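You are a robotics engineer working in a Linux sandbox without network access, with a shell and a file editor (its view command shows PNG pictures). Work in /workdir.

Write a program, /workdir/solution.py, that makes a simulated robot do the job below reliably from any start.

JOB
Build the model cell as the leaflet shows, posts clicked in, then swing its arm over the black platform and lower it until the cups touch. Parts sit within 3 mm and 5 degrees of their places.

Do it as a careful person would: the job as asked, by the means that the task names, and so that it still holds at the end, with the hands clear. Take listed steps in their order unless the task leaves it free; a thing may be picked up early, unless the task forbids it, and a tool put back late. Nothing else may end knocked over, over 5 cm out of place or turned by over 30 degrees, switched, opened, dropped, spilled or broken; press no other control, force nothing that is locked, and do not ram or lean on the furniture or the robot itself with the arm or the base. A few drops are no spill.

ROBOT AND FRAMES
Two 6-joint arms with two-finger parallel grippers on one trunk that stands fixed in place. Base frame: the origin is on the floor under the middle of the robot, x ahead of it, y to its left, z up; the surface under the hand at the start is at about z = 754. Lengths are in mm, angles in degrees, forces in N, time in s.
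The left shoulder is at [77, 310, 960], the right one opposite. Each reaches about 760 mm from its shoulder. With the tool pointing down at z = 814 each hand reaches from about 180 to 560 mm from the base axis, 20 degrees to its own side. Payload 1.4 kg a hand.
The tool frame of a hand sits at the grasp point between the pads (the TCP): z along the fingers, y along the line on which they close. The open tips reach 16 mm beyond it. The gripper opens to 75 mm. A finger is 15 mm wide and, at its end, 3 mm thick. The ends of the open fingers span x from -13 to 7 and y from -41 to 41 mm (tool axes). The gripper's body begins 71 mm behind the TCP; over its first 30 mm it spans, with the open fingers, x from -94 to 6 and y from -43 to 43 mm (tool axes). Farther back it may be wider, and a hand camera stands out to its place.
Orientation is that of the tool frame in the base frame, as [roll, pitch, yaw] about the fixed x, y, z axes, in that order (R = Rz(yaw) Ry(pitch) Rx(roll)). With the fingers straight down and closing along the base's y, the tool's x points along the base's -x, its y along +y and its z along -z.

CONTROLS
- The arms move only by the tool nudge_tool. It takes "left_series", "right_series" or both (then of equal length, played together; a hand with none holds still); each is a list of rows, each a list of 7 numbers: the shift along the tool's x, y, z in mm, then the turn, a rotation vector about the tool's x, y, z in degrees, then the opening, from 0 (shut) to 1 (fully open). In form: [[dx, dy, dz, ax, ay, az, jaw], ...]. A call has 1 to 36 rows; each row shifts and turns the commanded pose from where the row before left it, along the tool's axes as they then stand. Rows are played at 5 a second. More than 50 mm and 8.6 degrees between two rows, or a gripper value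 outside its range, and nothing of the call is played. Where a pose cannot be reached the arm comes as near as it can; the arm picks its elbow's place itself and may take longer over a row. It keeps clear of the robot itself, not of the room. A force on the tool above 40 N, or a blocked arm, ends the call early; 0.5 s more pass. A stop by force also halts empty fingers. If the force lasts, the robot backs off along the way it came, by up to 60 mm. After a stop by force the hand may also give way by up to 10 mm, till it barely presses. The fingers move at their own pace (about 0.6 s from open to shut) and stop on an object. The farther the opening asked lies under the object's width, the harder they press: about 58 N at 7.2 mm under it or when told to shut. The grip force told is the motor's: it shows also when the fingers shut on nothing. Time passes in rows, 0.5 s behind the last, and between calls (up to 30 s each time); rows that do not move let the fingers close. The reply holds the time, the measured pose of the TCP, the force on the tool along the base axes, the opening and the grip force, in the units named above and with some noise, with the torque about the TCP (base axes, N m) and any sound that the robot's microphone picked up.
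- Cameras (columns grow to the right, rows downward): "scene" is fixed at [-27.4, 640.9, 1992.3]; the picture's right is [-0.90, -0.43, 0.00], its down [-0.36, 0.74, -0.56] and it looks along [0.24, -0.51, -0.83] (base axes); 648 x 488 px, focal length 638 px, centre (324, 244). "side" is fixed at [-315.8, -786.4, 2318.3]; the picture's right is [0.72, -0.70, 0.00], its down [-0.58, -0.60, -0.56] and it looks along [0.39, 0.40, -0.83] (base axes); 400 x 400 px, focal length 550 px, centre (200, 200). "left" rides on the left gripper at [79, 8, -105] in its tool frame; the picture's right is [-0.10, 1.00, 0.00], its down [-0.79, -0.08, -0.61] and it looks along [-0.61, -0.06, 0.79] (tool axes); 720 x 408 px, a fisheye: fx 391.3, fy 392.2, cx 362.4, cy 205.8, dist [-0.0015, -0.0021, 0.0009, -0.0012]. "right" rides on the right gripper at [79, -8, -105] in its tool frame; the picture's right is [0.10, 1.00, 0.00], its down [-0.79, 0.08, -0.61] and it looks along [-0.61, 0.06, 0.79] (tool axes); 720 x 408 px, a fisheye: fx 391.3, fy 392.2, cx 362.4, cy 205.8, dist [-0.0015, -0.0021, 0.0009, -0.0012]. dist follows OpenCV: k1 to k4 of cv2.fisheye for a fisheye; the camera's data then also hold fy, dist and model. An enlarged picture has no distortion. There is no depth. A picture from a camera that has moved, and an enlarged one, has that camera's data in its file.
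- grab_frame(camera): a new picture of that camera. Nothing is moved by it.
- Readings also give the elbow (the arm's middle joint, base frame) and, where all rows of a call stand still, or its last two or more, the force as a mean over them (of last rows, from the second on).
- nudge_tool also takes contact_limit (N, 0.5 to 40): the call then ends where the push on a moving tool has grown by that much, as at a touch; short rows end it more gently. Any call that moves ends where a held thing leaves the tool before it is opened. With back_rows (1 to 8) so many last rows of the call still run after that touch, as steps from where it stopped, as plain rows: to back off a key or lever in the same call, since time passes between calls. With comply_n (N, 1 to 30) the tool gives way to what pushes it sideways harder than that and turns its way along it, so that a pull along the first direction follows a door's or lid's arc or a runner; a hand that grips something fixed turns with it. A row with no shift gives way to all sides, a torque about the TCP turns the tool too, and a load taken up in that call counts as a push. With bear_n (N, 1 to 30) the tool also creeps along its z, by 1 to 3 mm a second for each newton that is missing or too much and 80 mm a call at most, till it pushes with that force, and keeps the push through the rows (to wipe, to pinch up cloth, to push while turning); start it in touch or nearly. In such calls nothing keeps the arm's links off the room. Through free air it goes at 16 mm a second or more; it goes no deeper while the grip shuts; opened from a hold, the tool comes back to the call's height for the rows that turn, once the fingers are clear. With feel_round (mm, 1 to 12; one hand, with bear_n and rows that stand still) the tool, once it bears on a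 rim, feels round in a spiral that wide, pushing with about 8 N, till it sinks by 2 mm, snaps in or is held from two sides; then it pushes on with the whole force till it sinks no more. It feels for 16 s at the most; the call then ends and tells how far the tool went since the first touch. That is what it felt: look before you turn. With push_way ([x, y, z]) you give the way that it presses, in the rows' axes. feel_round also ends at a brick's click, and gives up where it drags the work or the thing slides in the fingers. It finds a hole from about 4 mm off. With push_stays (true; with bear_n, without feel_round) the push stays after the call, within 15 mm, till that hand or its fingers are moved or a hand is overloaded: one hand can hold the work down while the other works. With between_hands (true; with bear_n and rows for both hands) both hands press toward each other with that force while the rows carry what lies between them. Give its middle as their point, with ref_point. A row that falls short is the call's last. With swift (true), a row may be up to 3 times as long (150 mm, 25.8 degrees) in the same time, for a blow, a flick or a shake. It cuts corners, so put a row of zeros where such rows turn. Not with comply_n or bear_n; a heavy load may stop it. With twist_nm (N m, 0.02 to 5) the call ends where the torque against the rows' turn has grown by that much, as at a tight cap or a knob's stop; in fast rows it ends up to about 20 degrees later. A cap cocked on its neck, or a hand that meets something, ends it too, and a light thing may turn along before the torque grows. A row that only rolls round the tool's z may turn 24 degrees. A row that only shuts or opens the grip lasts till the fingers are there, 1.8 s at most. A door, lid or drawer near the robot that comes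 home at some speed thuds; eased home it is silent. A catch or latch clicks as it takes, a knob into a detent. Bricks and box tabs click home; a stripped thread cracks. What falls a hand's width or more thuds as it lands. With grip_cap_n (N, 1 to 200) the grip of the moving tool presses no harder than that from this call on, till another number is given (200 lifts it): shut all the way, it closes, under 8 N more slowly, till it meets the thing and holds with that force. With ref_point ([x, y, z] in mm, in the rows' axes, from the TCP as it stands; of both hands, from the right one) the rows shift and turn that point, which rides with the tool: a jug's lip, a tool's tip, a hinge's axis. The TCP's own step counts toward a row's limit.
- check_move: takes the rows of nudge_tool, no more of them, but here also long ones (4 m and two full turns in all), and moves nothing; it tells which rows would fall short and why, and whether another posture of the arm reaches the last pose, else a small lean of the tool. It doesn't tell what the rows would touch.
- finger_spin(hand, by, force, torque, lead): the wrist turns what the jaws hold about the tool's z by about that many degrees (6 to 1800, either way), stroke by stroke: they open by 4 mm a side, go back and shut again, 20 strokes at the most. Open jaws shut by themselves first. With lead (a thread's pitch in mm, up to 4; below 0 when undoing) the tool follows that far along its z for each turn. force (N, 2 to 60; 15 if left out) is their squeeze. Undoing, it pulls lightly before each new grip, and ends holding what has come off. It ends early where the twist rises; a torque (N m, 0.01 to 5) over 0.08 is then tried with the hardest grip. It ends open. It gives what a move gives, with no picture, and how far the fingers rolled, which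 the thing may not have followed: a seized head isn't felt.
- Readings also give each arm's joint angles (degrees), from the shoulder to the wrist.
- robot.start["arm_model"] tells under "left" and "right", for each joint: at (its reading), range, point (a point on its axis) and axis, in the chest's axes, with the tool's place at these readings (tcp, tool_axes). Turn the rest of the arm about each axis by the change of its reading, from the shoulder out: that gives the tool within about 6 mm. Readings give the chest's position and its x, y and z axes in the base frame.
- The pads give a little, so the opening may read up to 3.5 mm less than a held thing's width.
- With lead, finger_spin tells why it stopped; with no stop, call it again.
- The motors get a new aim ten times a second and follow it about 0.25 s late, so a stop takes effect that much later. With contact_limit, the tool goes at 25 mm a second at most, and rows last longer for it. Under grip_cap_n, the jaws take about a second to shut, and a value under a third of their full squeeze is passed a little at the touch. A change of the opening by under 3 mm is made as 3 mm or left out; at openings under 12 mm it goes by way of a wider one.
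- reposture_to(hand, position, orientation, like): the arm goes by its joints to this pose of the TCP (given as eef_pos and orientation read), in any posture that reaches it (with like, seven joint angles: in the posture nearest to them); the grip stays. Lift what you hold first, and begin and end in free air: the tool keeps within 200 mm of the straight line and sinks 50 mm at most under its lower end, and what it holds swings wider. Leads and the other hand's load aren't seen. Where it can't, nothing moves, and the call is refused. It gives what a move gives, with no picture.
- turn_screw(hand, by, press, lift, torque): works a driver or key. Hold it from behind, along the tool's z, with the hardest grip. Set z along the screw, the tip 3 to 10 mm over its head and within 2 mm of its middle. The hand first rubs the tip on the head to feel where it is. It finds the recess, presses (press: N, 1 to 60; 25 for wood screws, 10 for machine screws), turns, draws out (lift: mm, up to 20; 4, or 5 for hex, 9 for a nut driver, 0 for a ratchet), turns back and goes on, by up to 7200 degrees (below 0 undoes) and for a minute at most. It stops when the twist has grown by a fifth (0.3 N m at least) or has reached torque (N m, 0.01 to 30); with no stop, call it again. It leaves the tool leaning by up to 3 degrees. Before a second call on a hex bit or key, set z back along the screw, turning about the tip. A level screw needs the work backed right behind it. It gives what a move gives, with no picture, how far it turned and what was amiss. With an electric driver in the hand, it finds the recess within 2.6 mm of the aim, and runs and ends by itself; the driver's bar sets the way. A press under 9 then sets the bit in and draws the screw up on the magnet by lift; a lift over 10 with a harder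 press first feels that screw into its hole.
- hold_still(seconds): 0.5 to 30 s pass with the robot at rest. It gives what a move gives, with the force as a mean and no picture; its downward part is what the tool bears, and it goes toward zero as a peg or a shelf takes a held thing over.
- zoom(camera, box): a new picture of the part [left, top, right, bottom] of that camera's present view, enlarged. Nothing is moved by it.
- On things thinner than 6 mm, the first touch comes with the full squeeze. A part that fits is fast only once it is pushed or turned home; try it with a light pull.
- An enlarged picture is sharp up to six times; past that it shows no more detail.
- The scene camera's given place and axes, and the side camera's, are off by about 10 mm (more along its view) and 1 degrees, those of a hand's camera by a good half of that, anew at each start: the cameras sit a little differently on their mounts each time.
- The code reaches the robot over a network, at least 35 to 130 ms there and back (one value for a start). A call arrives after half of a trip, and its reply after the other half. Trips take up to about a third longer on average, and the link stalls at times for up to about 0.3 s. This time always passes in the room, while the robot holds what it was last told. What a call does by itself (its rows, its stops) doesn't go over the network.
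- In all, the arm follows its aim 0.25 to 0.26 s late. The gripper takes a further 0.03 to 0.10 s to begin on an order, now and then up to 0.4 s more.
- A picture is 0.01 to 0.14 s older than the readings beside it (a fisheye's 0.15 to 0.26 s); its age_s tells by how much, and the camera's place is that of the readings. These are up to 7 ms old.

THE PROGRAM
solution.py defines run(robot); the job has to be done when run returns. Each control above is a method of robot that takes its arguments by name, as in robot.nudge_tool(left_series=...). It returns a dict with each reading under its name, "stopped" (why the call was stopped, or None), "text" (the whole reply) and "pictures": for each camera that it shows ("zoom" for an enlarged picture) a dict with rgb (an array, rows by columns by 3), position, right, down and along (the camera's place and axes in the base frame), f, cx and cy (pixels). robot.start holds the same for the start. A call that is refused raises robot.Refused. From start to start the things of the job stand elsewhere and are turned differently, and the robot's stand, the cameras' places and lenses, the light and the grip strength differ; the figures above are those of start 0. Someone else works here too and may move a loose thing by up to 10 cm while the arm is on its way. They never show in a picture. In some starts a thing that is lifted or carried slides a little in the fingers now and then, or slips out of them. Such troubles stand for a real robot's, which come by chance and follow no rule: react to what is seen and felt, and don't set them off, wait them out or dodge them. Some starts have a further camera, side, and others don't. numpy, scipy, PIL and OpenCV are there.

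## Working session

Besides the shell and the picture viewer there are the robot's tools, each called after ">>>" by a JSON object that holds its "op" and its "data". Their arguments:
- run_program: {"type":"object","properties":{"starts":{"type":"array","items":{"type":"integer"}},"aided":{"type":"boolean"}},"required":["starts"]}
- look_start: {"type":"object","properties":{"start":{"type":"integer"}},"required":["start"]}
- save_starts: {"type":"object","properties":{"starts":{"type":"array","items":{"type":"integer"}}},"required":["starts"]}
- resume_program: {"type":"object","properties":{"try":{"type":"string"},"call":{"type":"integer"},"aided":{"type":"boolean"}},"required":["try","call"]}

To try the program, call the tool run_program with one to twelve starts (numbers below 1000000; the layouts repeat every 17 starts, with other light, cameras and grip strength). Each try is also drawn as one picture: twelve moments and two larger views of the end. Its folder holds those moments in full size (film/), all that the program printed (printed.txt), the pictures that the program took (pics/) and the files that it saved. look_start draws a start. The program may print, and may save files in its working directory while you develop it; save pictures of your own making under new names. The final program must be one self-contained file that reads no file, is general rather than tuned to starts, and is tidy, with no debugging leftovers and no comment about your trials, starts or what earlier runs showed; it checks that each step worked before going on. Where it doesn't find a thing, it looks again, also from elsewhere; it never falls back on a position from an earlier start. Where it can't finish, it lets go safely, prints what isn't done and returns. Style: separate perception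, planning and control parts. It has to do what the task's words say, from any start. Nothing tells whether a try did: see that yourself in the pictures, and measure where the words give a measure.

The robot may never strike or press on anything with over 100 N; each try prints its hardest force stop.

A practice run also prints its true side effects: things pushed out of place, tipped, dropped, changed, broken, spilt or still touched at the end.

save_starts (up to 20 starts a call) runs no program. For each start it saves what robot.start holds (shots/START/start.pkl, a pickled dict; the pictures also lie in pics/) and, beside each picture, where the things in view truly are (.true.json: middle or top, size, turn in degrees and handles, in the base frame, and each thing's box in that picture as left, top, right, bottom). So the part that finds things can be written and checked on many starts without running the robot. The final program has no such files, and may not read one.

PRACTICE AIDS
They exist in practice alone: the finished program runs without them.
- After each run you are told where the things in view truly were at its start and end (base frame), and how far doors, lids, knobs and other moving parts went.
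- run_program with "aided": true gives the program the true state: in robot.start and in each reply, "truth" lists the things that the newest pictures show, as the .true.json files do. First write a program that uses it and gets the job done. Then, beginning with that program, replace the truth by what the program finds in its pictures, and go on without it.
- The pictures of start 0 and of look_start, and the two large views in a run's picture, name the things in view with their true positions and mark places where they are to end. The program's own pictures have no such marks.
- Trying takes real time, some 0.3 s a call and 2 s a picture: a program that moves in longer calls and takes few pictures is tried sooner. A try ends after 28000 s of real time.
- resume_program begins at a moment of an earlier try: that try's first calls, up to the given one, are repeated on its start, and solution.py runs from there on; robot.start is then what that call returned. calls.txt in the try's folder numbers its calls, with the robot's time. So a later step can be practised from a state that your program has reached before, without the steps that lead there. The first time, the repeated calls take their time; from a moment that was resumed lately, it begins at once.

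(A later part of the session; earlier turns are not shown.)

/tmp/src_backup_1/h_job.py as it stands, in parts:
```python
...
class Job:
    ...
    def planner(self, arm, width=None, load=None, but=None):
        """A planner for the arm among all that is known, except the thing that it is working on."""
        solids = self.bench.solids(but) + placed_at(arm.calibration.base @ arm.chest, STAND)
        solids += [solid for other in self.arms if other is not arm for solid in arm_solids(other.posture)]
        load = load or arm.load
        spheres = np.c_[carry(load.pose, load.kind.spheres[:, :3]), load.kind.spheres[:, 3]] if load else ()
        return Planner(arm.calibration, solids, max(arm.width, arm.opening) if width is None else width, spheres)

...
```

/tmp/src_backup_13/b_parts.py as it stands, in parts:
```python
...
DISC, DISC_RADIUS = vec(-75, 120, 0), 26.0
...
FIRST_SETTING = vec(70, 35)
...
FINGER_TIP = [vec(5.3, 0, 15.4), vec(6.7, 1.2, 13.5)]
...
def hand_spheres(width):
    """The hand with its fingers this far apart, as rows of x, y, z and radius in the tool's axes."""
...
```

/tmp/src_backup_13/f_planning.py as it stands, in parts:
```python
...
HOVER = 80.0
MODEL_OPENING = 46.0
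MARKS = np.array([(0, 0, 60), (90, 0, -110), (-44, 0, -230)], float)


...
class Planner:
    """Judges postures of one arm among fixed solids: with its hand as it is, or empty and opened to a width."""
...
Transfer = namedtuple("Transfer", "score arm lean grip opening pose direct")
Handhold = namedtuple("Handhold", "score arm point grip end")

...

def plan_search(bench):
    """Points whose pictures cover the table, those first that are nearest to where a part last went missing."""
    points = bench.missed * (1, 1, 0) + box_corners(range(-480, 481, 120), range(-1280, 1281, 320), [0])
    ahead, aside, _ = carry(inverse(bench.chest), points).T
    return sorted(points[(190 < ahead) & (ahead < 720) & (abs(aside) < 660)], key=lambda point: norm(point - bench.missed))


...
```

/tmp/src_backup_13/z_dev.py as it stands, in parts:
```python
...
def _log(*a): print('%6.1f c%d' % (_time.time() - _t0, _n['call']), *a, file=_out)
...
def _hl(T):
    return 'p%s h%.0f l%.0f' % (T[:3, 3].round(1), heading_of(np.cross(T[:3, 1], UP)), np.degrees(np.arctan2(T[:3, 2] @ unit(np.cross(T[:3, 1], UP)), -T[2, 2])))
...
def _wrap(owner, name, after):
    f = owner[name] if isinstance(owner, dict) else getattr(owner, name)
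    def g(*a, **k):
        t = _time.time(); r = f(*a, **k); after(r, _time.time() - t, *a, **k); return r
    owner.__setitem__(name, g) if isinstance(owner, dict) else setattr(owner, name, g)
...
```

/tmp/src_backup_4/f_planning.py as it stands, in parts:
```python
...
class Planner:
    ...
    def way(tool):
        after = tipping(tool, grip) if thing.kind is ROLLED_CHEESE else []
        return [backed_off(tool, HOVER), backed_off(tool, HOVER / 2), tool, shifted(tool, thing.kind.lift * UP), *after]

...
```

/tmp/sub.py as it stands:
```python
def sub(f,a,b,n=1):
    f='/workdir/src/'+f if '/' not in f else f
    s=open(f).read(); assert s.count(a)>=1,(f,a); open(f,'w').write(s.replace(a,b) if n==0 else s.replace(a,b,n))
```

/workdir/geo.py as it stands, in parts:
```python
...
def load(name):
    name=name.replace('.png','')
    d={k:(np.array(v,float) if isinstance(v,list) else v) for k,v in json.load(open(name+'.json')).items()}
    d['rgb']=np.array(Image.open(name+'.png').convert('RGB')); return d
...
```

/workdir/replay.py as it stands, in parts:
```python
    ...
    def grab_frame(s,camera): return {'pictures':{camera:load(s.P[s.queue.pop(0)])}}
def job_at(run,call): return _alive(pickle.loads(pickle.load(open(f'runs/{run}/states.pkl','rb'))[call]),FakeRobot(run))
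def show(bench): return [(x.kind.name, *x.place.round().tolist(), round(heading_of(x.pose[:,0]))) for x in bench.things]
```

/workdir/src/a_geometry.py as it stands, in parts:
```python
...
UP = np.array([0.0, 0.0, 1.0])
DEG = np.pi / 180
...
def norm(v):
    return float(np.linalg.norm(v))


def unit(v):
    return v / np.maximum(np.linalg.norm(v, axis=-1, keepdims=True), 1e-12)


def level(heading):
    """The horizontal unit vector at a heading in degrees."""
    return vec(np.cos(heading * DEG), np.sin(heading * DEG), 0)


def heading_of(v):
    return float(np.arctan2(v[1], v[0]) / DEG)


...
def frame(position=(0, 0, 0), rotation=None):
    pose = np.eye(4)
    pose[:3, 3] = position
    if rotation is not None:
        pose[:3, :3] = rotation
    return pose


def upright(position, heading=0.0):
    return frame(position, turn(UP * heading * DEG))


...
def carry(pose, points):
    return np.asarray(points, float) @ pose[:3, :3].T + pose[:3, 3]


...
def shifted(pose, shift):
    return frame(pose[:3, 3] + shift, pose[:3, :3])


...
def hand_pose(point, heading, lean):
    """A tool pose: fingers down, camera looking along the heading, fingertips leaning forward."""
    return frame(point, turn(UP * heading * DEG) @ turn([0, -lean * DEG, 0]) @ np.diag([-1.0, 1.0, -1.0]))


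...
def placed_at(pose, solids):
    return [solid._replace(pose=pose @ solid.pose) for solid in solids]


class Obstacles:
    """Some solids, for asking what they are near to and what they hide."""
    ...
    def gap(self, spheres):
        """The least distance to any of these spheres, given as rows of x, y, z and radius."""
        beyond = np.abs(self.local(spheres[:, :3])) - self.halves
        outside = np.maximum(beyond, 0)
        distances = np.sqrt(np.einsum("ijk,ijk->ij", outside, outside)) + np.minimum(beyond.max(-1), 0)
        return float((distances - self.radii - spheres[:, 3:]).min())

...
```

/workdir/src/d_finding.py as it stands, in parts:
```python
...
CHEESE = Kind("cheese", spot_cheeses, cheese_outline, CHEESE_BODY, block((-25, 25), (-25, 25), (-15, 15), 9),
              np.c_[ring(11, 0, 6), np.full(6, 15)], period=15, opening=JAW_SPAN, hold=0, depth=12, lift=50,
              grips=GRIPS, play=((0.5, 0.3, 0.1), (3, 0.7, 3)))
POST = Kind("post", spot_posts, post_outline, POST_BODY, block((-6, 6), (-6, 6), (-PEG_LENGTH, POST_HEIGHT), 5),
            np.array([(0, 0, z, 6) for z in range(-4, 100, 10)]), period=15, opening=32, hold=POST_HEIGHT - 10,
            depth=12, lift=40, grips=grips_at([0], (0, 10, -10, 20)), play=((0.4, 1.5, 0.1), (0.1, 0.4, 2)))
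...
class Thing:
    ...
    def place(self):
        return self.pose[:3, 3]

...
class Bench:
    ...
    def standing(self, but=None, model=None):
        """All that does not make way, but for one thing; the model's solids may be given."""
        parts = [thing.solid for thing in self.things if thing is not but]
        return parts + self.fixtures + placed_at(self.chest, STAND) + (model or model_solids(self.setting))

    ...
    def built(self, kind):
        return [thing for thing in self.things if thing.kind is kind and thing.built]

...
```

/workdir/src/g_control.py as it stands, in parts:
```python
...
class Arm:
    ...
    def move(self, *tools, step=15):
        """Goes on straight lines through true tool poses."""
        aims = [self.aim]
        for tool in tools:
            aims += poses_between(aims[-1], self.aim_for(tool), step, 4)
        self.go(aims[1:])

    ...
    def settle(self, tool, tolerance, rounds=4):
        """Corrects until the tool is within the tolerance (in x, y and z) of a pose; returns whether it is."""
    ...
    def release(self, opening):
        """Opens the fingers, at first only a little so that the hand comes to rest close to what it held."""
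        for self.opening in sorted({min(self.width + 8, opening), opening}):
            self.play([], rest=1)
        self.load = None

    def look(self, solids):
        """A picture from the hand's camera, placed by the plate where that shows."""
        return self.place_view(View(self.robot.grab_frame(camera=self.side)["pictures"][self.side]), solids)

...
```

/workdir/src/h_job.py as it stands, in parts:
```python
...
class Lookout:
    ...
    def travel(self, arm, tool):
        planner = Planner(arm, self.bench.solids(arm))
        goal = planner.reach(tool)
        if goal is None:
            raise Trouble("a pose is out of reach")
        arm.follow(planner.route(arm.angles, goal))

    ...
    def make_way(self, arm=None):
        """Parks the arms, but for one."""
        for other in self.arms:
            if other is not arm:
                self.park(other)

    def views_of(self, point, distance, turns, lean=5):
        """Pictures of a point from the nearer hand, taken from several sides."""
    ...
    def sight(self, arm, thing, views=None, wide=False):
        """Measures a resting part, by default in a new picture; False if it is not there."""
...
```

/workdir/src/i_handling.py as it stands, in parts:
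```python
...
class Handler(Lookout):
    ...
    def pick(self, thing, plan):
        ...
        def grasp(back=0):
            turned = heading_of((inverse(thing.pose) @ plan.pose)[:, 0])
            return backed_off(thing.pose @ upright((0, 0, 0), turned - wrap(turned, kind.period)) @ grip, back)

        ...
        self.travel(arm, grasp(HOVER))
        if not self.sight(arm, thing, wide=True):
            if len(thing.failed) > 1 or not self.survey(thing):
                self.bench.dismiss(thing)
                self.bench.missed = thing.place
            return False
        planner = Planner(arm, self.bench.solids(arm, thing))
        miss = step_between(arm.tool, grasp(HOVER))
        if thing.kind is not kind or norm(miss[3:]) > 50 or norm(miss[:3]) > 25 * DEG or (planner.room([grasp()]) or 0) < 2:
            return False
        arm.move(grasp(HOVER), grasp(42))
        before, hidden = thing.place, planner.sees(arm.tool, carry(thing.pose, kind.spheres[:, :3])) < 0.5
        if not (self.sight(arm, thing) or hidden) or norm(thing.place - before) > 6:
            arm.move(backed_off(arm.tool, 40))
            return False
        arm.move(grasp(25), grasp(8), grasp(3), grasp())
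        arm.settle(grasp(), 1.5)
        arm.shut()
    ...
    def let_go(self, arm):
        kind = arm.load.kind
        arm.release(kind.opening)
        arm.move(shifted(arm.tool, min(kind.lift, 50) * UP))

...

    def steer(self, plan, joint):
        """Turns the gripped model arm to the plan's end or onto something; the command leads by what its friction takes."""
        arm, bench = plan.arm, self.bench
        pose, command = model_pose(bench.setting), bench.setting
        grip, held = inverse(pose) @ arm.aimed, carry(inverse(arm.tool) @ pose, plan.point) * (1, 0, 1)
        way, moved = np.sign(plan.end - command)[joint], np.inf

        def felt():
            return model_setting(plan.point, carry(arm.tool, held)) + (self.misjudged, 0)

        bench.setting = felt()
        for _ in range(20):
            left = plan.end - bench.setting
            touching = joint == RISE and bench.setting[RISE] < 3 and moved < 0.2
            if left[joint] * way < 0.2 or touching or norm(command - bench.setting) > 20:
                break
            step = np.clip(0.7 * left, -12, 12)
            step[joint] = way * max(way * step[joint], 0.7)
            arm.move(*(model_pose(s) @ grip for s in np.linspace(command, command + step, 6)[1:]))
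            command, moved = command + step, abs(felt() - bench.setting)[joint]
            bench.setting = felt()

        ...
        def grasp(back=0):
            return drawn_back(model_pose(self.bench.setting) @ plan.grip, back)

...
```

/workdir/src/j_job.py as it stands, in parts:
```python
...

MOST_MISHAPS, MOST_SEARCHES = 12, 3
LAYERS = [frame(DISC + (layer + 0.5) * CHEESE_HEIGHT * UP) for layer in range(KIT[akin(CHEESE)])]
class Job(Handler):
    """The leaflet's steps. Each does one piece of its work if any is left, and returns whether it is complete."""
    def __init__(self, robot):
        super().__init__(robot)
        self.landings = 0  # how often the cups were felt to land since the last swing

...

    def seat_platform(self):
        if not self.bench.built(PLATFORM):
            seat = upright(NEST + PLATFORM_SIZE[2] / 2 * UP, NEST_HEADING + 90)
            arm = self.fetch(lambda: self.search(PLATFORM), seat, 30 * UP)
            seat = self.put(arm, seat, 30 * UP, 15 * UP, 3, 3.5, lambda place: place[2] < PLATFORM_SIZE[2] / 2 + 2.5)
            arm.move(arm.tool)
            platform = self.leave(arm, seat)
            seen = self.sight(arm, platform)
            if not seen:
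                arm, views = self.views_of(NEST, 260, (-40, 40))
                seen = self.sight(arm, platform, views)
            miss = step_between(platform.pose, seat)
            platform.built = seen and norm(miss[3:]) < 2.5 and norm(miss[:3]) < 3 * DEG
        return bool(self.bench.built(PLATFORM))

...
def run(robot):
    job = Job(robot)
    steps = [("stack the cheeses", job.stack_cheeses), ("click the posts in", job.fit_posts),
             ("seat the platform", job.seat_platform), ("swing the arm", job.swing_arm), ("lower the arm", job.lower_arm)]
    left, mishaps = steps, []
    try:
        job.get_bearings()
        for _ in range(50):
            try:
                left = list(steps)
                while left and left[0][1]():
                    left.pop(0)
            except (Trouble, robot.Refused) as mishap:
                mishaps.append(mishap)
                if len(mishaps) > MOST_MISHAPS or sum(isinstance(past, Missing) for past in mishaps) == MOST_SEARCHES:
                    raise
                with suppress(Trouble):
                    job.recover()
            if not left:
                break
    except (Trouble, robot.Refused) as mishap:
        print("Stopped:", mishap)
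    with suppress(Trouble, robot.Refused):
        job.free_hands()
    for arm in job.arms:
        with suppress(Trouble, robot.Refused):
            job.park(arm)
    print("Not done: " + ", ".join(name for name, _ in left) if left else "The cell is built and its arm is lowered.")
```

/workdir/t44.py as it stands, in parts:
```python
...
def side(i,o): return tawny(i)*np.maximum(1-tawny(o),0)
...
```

View /workdir/v/big.jpg

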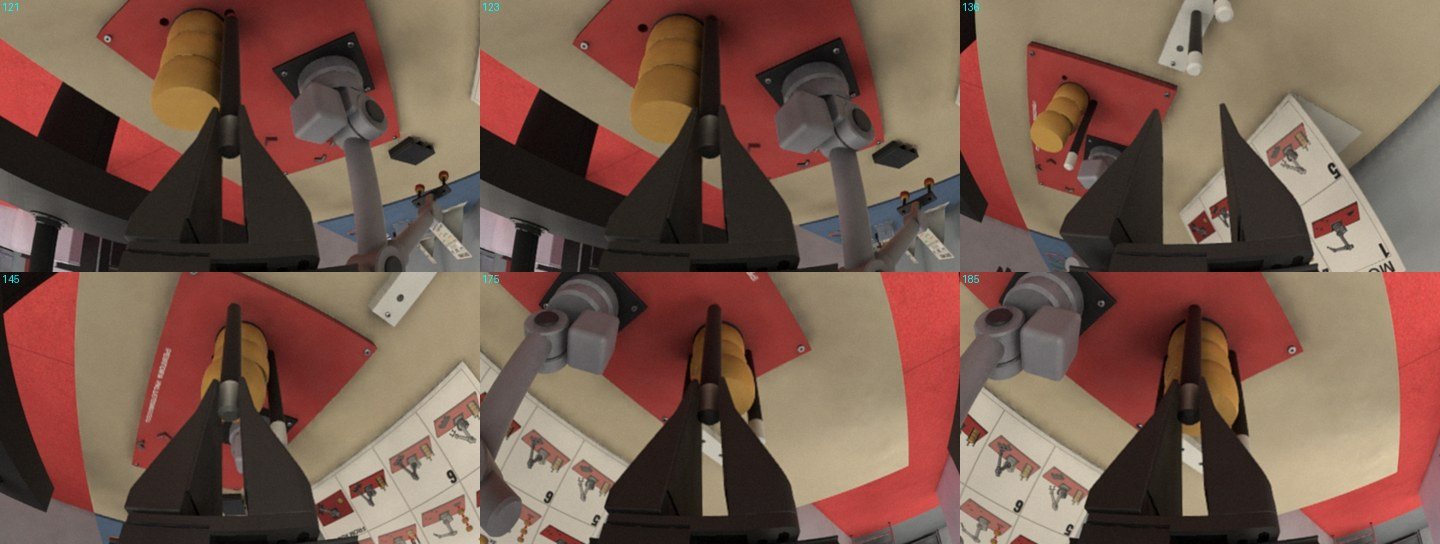

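```bash
cd /workdir && cat > /tmp/edit2.py <<'EOF'
import sys; sys.path.insert(0,'/workdir')
from sub import sub
sub('i_handling.py','''        arm.release(kind.opening)
        arm.move(shifted(arm.tool, min(kind.lift, 50) * UP))''','''        arm.release(arm.width + 6 if kind is POST else kind.opening)  # beside a post, a fingertip may meet the top cheese
        arm.move(shifted(arm.tool, min(kind.lift, 50) * UP))''')
sub('i_handling.py','''        if thing.kind is not kind or norm(miss[3:]) > 50 or norm(miss[:3]) > 25 * DEG or (planner.room([grasp()]) or 0) < 2:
''','''        room = planner.room([grasp(HOVER), grasp()]) or 0
        if thing.kind is not kind or norm(miss[3:]) > 50 or norm(miss[:3]) > 25 * DEG or room < 2:
''')
sub('f_planning.py','''Handhold = namedtuple(''','''Nudge = namedtuple("Nudge", "score arm start end")
Handhold = namedtuple(''')
sub('f_planning.py','''def plan_search(bench):''','''def plan_nudge(bench, cheese, way):
    """Chooses the arm, and the poses between which its shut fingers push a cheese by a short level way, or None."""
    ahead, spheres, plans = unit(way), hand_spheres(0), []
    body = Obstacles(placed_at(upright(cheese.place, heading_of(way)), [CHEESE.solid]))
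    for arm, turned, lean in product(bench.arms, range(-180, 180, 15), (0, 15, 30, 45, 55)):
        tool = hand_pose(cheese.place - 60 * ahead, heading_of(way) + turned, lean) @ frame((0, 0, -FINGER_TIP[0][2]))
        for _ in range(3):
            tool = shifted(tool, body.gap(np.c_[carry(tool, spheres[:, :3]), spheres[:, 3]]) * ahead)
        start, end = shifted(tool, -22 * ahead), shifted(tool, way + SPHERES_EXCESS * ahead)
        room = Planner(arm, bench.standing(cheese), 1).room([start, end]) or 0
        if room > 2:
            plans.append(Nudge(30 * np.log(min(room, 15)) - 15 * abs(np.sin(turned * DEG)) - lean / 5, arm, start, end))
    return max(plans, key=lambda plan: plan.score, default=None)


def plan_search(bench):''')
sub('f_planning.py','''MODEL_OPENING = 46.0
''','''MODEL_OPENING = 46.0
SPHERES_EXCESS = 2.0  # by so much the hand's spheres stand out from the fingers
''')
sub('i_handling.py','''    def steer(self, plan, joint):''','''    def nudge(self, cheese, goal):
        """Pushes a cheese sideways to a near place with the shut fingers; False if there is no room for that."""
        plan = plan_nudge(self.bench, cheese, (goal - cheese.place) * (1, 1, 0))
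        if plan:
            arm = plan.arm
            self.make_way(arm)
            arm.opening = 0.0
            self.travel(arm, plan.start)
            self.look(arm)
            arm.settle(plan.start, 1.5)
            arm.move(plan.end, step=2.5)
            arm.settle(plan.end, 1.5, rounds=1)
            arm.move(plan.start, step=6)
        return bool(plan)

    def steer(self, plan, joint):''')
sub('j_job.py','''        self.landings = 0  # how''','''        self.centrings = MOST_CENTRINGS  # how often the stack may yet be checked between the posts
        self.landings = 0  # how''')
sub('j_job.py','MOST_MISHAPS, MOST_SEARCHES = 12, 3','MOST_MISHAPS, MOST_SEARCHES, MOST_CENTRINGS = 12, 3, 4')
sub('j_job.py','''    def seat_platform(self):''','''    def centre_stack(self):
        """Pushes back a cheese that the work on the posts has shifted towards a gap between them."""
        if self.centrings:
            self.centrings -= 1
            arm, views = self.views_of(DISC + 45 * UP, 260, (-40, 40), lean=20)
            off = [cheese for cheese in self.bench.built(CHEESE)
                   if self.sight(arm, cheese, views) and norm((cheese.place - DISC)[:2]) > 2.4]
            if off and self.centrings and self.nudge(off[-1], DISC):
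                return False
            if off:
                print("A cheese may sit too far from the middle of the disc.")
            self.centrings = 0
        return True

    def seat_platform(self):''')
sub('j_job.py','''("click the posts in", job.fit_posts),
             ("seat the platform", job.seat_platform), ("swing the arm", job.swing_arm), ("lower the arm", job.lower_arm)]''','''("click the posts in", job.fit_posts),
             ("centre the stack", job.centre_stack), ("seat the platform", job.seat_platform),
             ("swing the arm", job.swing_arm), ("lower the arm", job.lower_arm)]''')
EOF
python3 /tmp/edit2.py && cat > e14.py <<'EOF'

_wrap(globals(), 'plan_nudge', lambda r, t, b, c, way: _log(' NUDGE', c.place.round(1), way.round(1), r and (round(r.score), r.arm.side, _hl(r.end)), 't%.1f' % t))
_fit_posts = Job.fit_posts
def _shove(job):
    if len(job.bench.built(POST)) == 1 and not _n.get('shoved'):
        _n['shoved'] = True
        rnd = np.random.default_rng(int(abs(job.robot.start['left_eef_pos'][0]) * 10))
        for _ in range(6):
            heading = rnd.choice([60, 180, 300]); cheese = sorted(job.bench.built(CHEESE), key=lambda c: c.place[2])[-1]
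            _log('PRACTICE SHOVE', heading)
            with suppress(Trouble):
                if job.nudge(cheese, DISC + 5 * level(heading)): break
    return _fit_posts(job)
def _early(job):
    if not _n.get('shoved'):
        _n['shoved'] = True
        rnd = np.random.default_rng(int(abs(job.robot.start['left_eef_pos'][0]) * 10))
        for heading in rnd.permutation([60, 180, 300]):
            cheese = sorted(job.bench.built(CHEESE), key=lambda c: c.place[2])[-1]
            _log('PRACTICE SHOVE', heading)
            with suppress(Trouble):
                if job.nudge(cheese, DISC + 5 * level(heading)): break
    return _fit_posts(job)
Job.fit_posts = _early
EOF
./exp.sh e14.py; cat > t68.py <<'EOF'
from replay import *
import time
for run in ('051_start126','051_start114','051_start123','051_start125'):
    S=pickle.load(open(f'runs/{run}/states.pkl','rb'))
    job=job_at(run,sorted(S)[-1]); b=job.bench; b.setting=FIRST_SETTING
    for z in (75,45,15):
        c=min(b.built(CHEESE),key=lambda c:abs(c.place[2]-z)); out=[]
        for h in (60,180,300):
            c.pose=frame(DISC+3.7*level(h)+z*UP); t=time.time()
            p=plan_nudge(b,c,-3.7*level(h))
            out.append(p and (round(p.score),p.arm.side[0],round(heading_of(np.cross(p.end[:3,1],UP))),round(np.degrees(np.arccos(-p.end[2,2]))),round(norm((carry(p.end,(0,0,13))-DISC)[:2]),1)))
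        c.pose=frame(DISC+z*UP)
        print(run[4:],z,str(out).replace('np.float64',''),'%.1f'%(time.time()-t))
EOF
python3 t68.py
```

```text
  2594  15449 127833 solution.py
start126 75 [(74, 'l', 60, 0, 29.5), (72, 'l', 0, 30, 29.0), (45, 'l', -60, 45, 40.4)] 1.9
start126 45 [None, None, None] 1.6
start126 15 [None, None, None] 2.5
start114 75 [(74, 'l', 60, 0, 29.5), (72, 'l', 0, 30, 29.0), (45, 'l', -60, 45, 40.4)] 2.5
start114 45 [None, None, None] 1.9
start114 15 [None, None, None] 2.0
start123 75 [(74, 'l', 60, 0, 29.5), (72, 'r', 0, 30, 29.0), (45, 'l', -60, 45, 40.4)] 2.2
start123 45 [None, None, None] 2.5
start123 15 [None, None, None] 2.3
start125 75 [(74, 'l', 60, 0, 29.5), (72, 'l', 0, 30, 29.0), (45, 'l', -60, 45, 40.4)] 2.4
start125 45 [None, None, None] 2.3
start125 15 [None, None, None] 2.0
```

```bash
cd /workdir && ls && ls src && wc -l src/*.py && cat e14.py && cat exp.sh build.sh
```

```text
__pycache__
body.py
build.sh
calib0.py
calib1.py
calib2.py
crop.py
dev.py
e1.py
e10.py
e11.py
e12.py
e13.py
e14.py
e2.py
e3.py
e4.py
e5.py
e6.py
e7.py
e8.py
e9.py
ev.py
exp.sh
fixedcams.pkl
geo.py
hops.py
ideal.py
lg.py
lib.py
mkset.py
mont.py
pics
poses.pkl
reg.py
replay.py
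runs
set.pkl
shots
solution.py
src
start0
sub.py
t1.py
t10.py
t11.py
t12.py
t2.py
t20.py
t21.py
t22.py
t3.py
t30.py
t31.py
t32.py
t33.py
t4.py
t40.py
t41.py
t42.py
t43.py
t44.py
t45.py
t5.py
t50.py
t51.py
t52.py
t53.py
t54.py
t55.py
t56.py
t57.py
t58.py
t59.py
t6.py
t60.py
t61.py
t62.py
t63.py
t64.py
t65.py
t66.py
t67.py
t68.py
t7.py
t8.py
t9.py
tr.py
v
a_geometry.py
b_parts.py
c_vision.py
d_finding.py
e_kinematics.py
f_planning.py
g_control.py
h_job.py
i_handling.py
j_job.py
z_dev.py
   195 src/a_geometry.py
   116 src/b_parts.py
   377 src/c_vision.py
   480 src/d_finding.py
   118 src/e_kinematics.py
   321 src/f_planning.py
   198 src/g_control.py
   197 src/h_job.py
   282 src/i_handling.py
   166 src/j_job.py
   120 src/z_dev.py
  2570 total

_wrap(globals(), 'plan_nudge', lambda r, t, b, c, way: _log(' NUDGE', c.place.round(1), way.round(1), r and (round(r.score), r.arm.side, _hl(r.end)), 't%.1f' % t))
_fit_posts = Job.fit_posts
def _shove(job):
    if len(job.bench.built(POST)) == 1 and not _n.get('shoved'):
        _n['shoved'] = True
        rnd = np.random.default_rng(int(abs(job.robot.start['left_eef_pos'][0]) * 10))
        for _ in range(6):
            heading = rnd.choice([60, 180, 300]); cheese = sorted(job.bench.built(CHEESE), key=lambda c: c.place[2])[-1]
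            _log('PRACTICE SHOVE', heading)
            with suppress(Trouble):
                if job.nudge(cheese, DISC + 5 * level(heading)): break
    return _fit_posts(job)
def _early(job):
    if not _n.get('shoved'):
        _n['shoved'] = True
        rnd = np.random.default_rng(int(abs(job.robot.start['left_eef_pos'][0]) * 10))
        for heading in rnd.permutation([60, 180, 300]):
            cheese = sorted(job.bench.built(CHEESE), key=lambda c: c.place[2])[-1]
            _log('PRACTICE SHOVE', heading)
            with suppress(Trouble):
                if job.nudge(cheese, DISC + 5 * level(heading)): break
    return _fit_posts(job)
Job.fit_posts = _early
#!/bin/bash
# usage: exp.sh experiment_file [try_dir call]
cd /workdir; ./build.sh >/dev/null; cat $1 >> solution.py
if [ -n "$2" ]; then python3 - "$2" "$3" >> solution.py <<'P'
import sys,pickle,zlib,base64
s=pickle.load(open('runs/'+sys.argv[1]+'/states.pkl','rb'))[int(sys.argv[2])]
print("\nimport zlib as _z, base64 as _b\n_CALL=%s\n_STATE=_z.decompress(_b.b64decode(%r))"%(sys.argv[2],base64.b64encode(zlib.compress(s))))
P
fi; python3 -c "exec(compile(open('solution.py').read().replace(\"open('out.txt'\",\"open('/tmp/out.txt'\"),'s','exec'))"; wc solution.py
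#!/bin/bash
# build.sh [final]
cd /workdir
if [ "$1" = final ]; then cat src/[a-y]_*.py > solution.py; else cat src/[a-z]_*.py > solution.py; fi
python3 -m py_compile solution.py && wc -l solution.py
```

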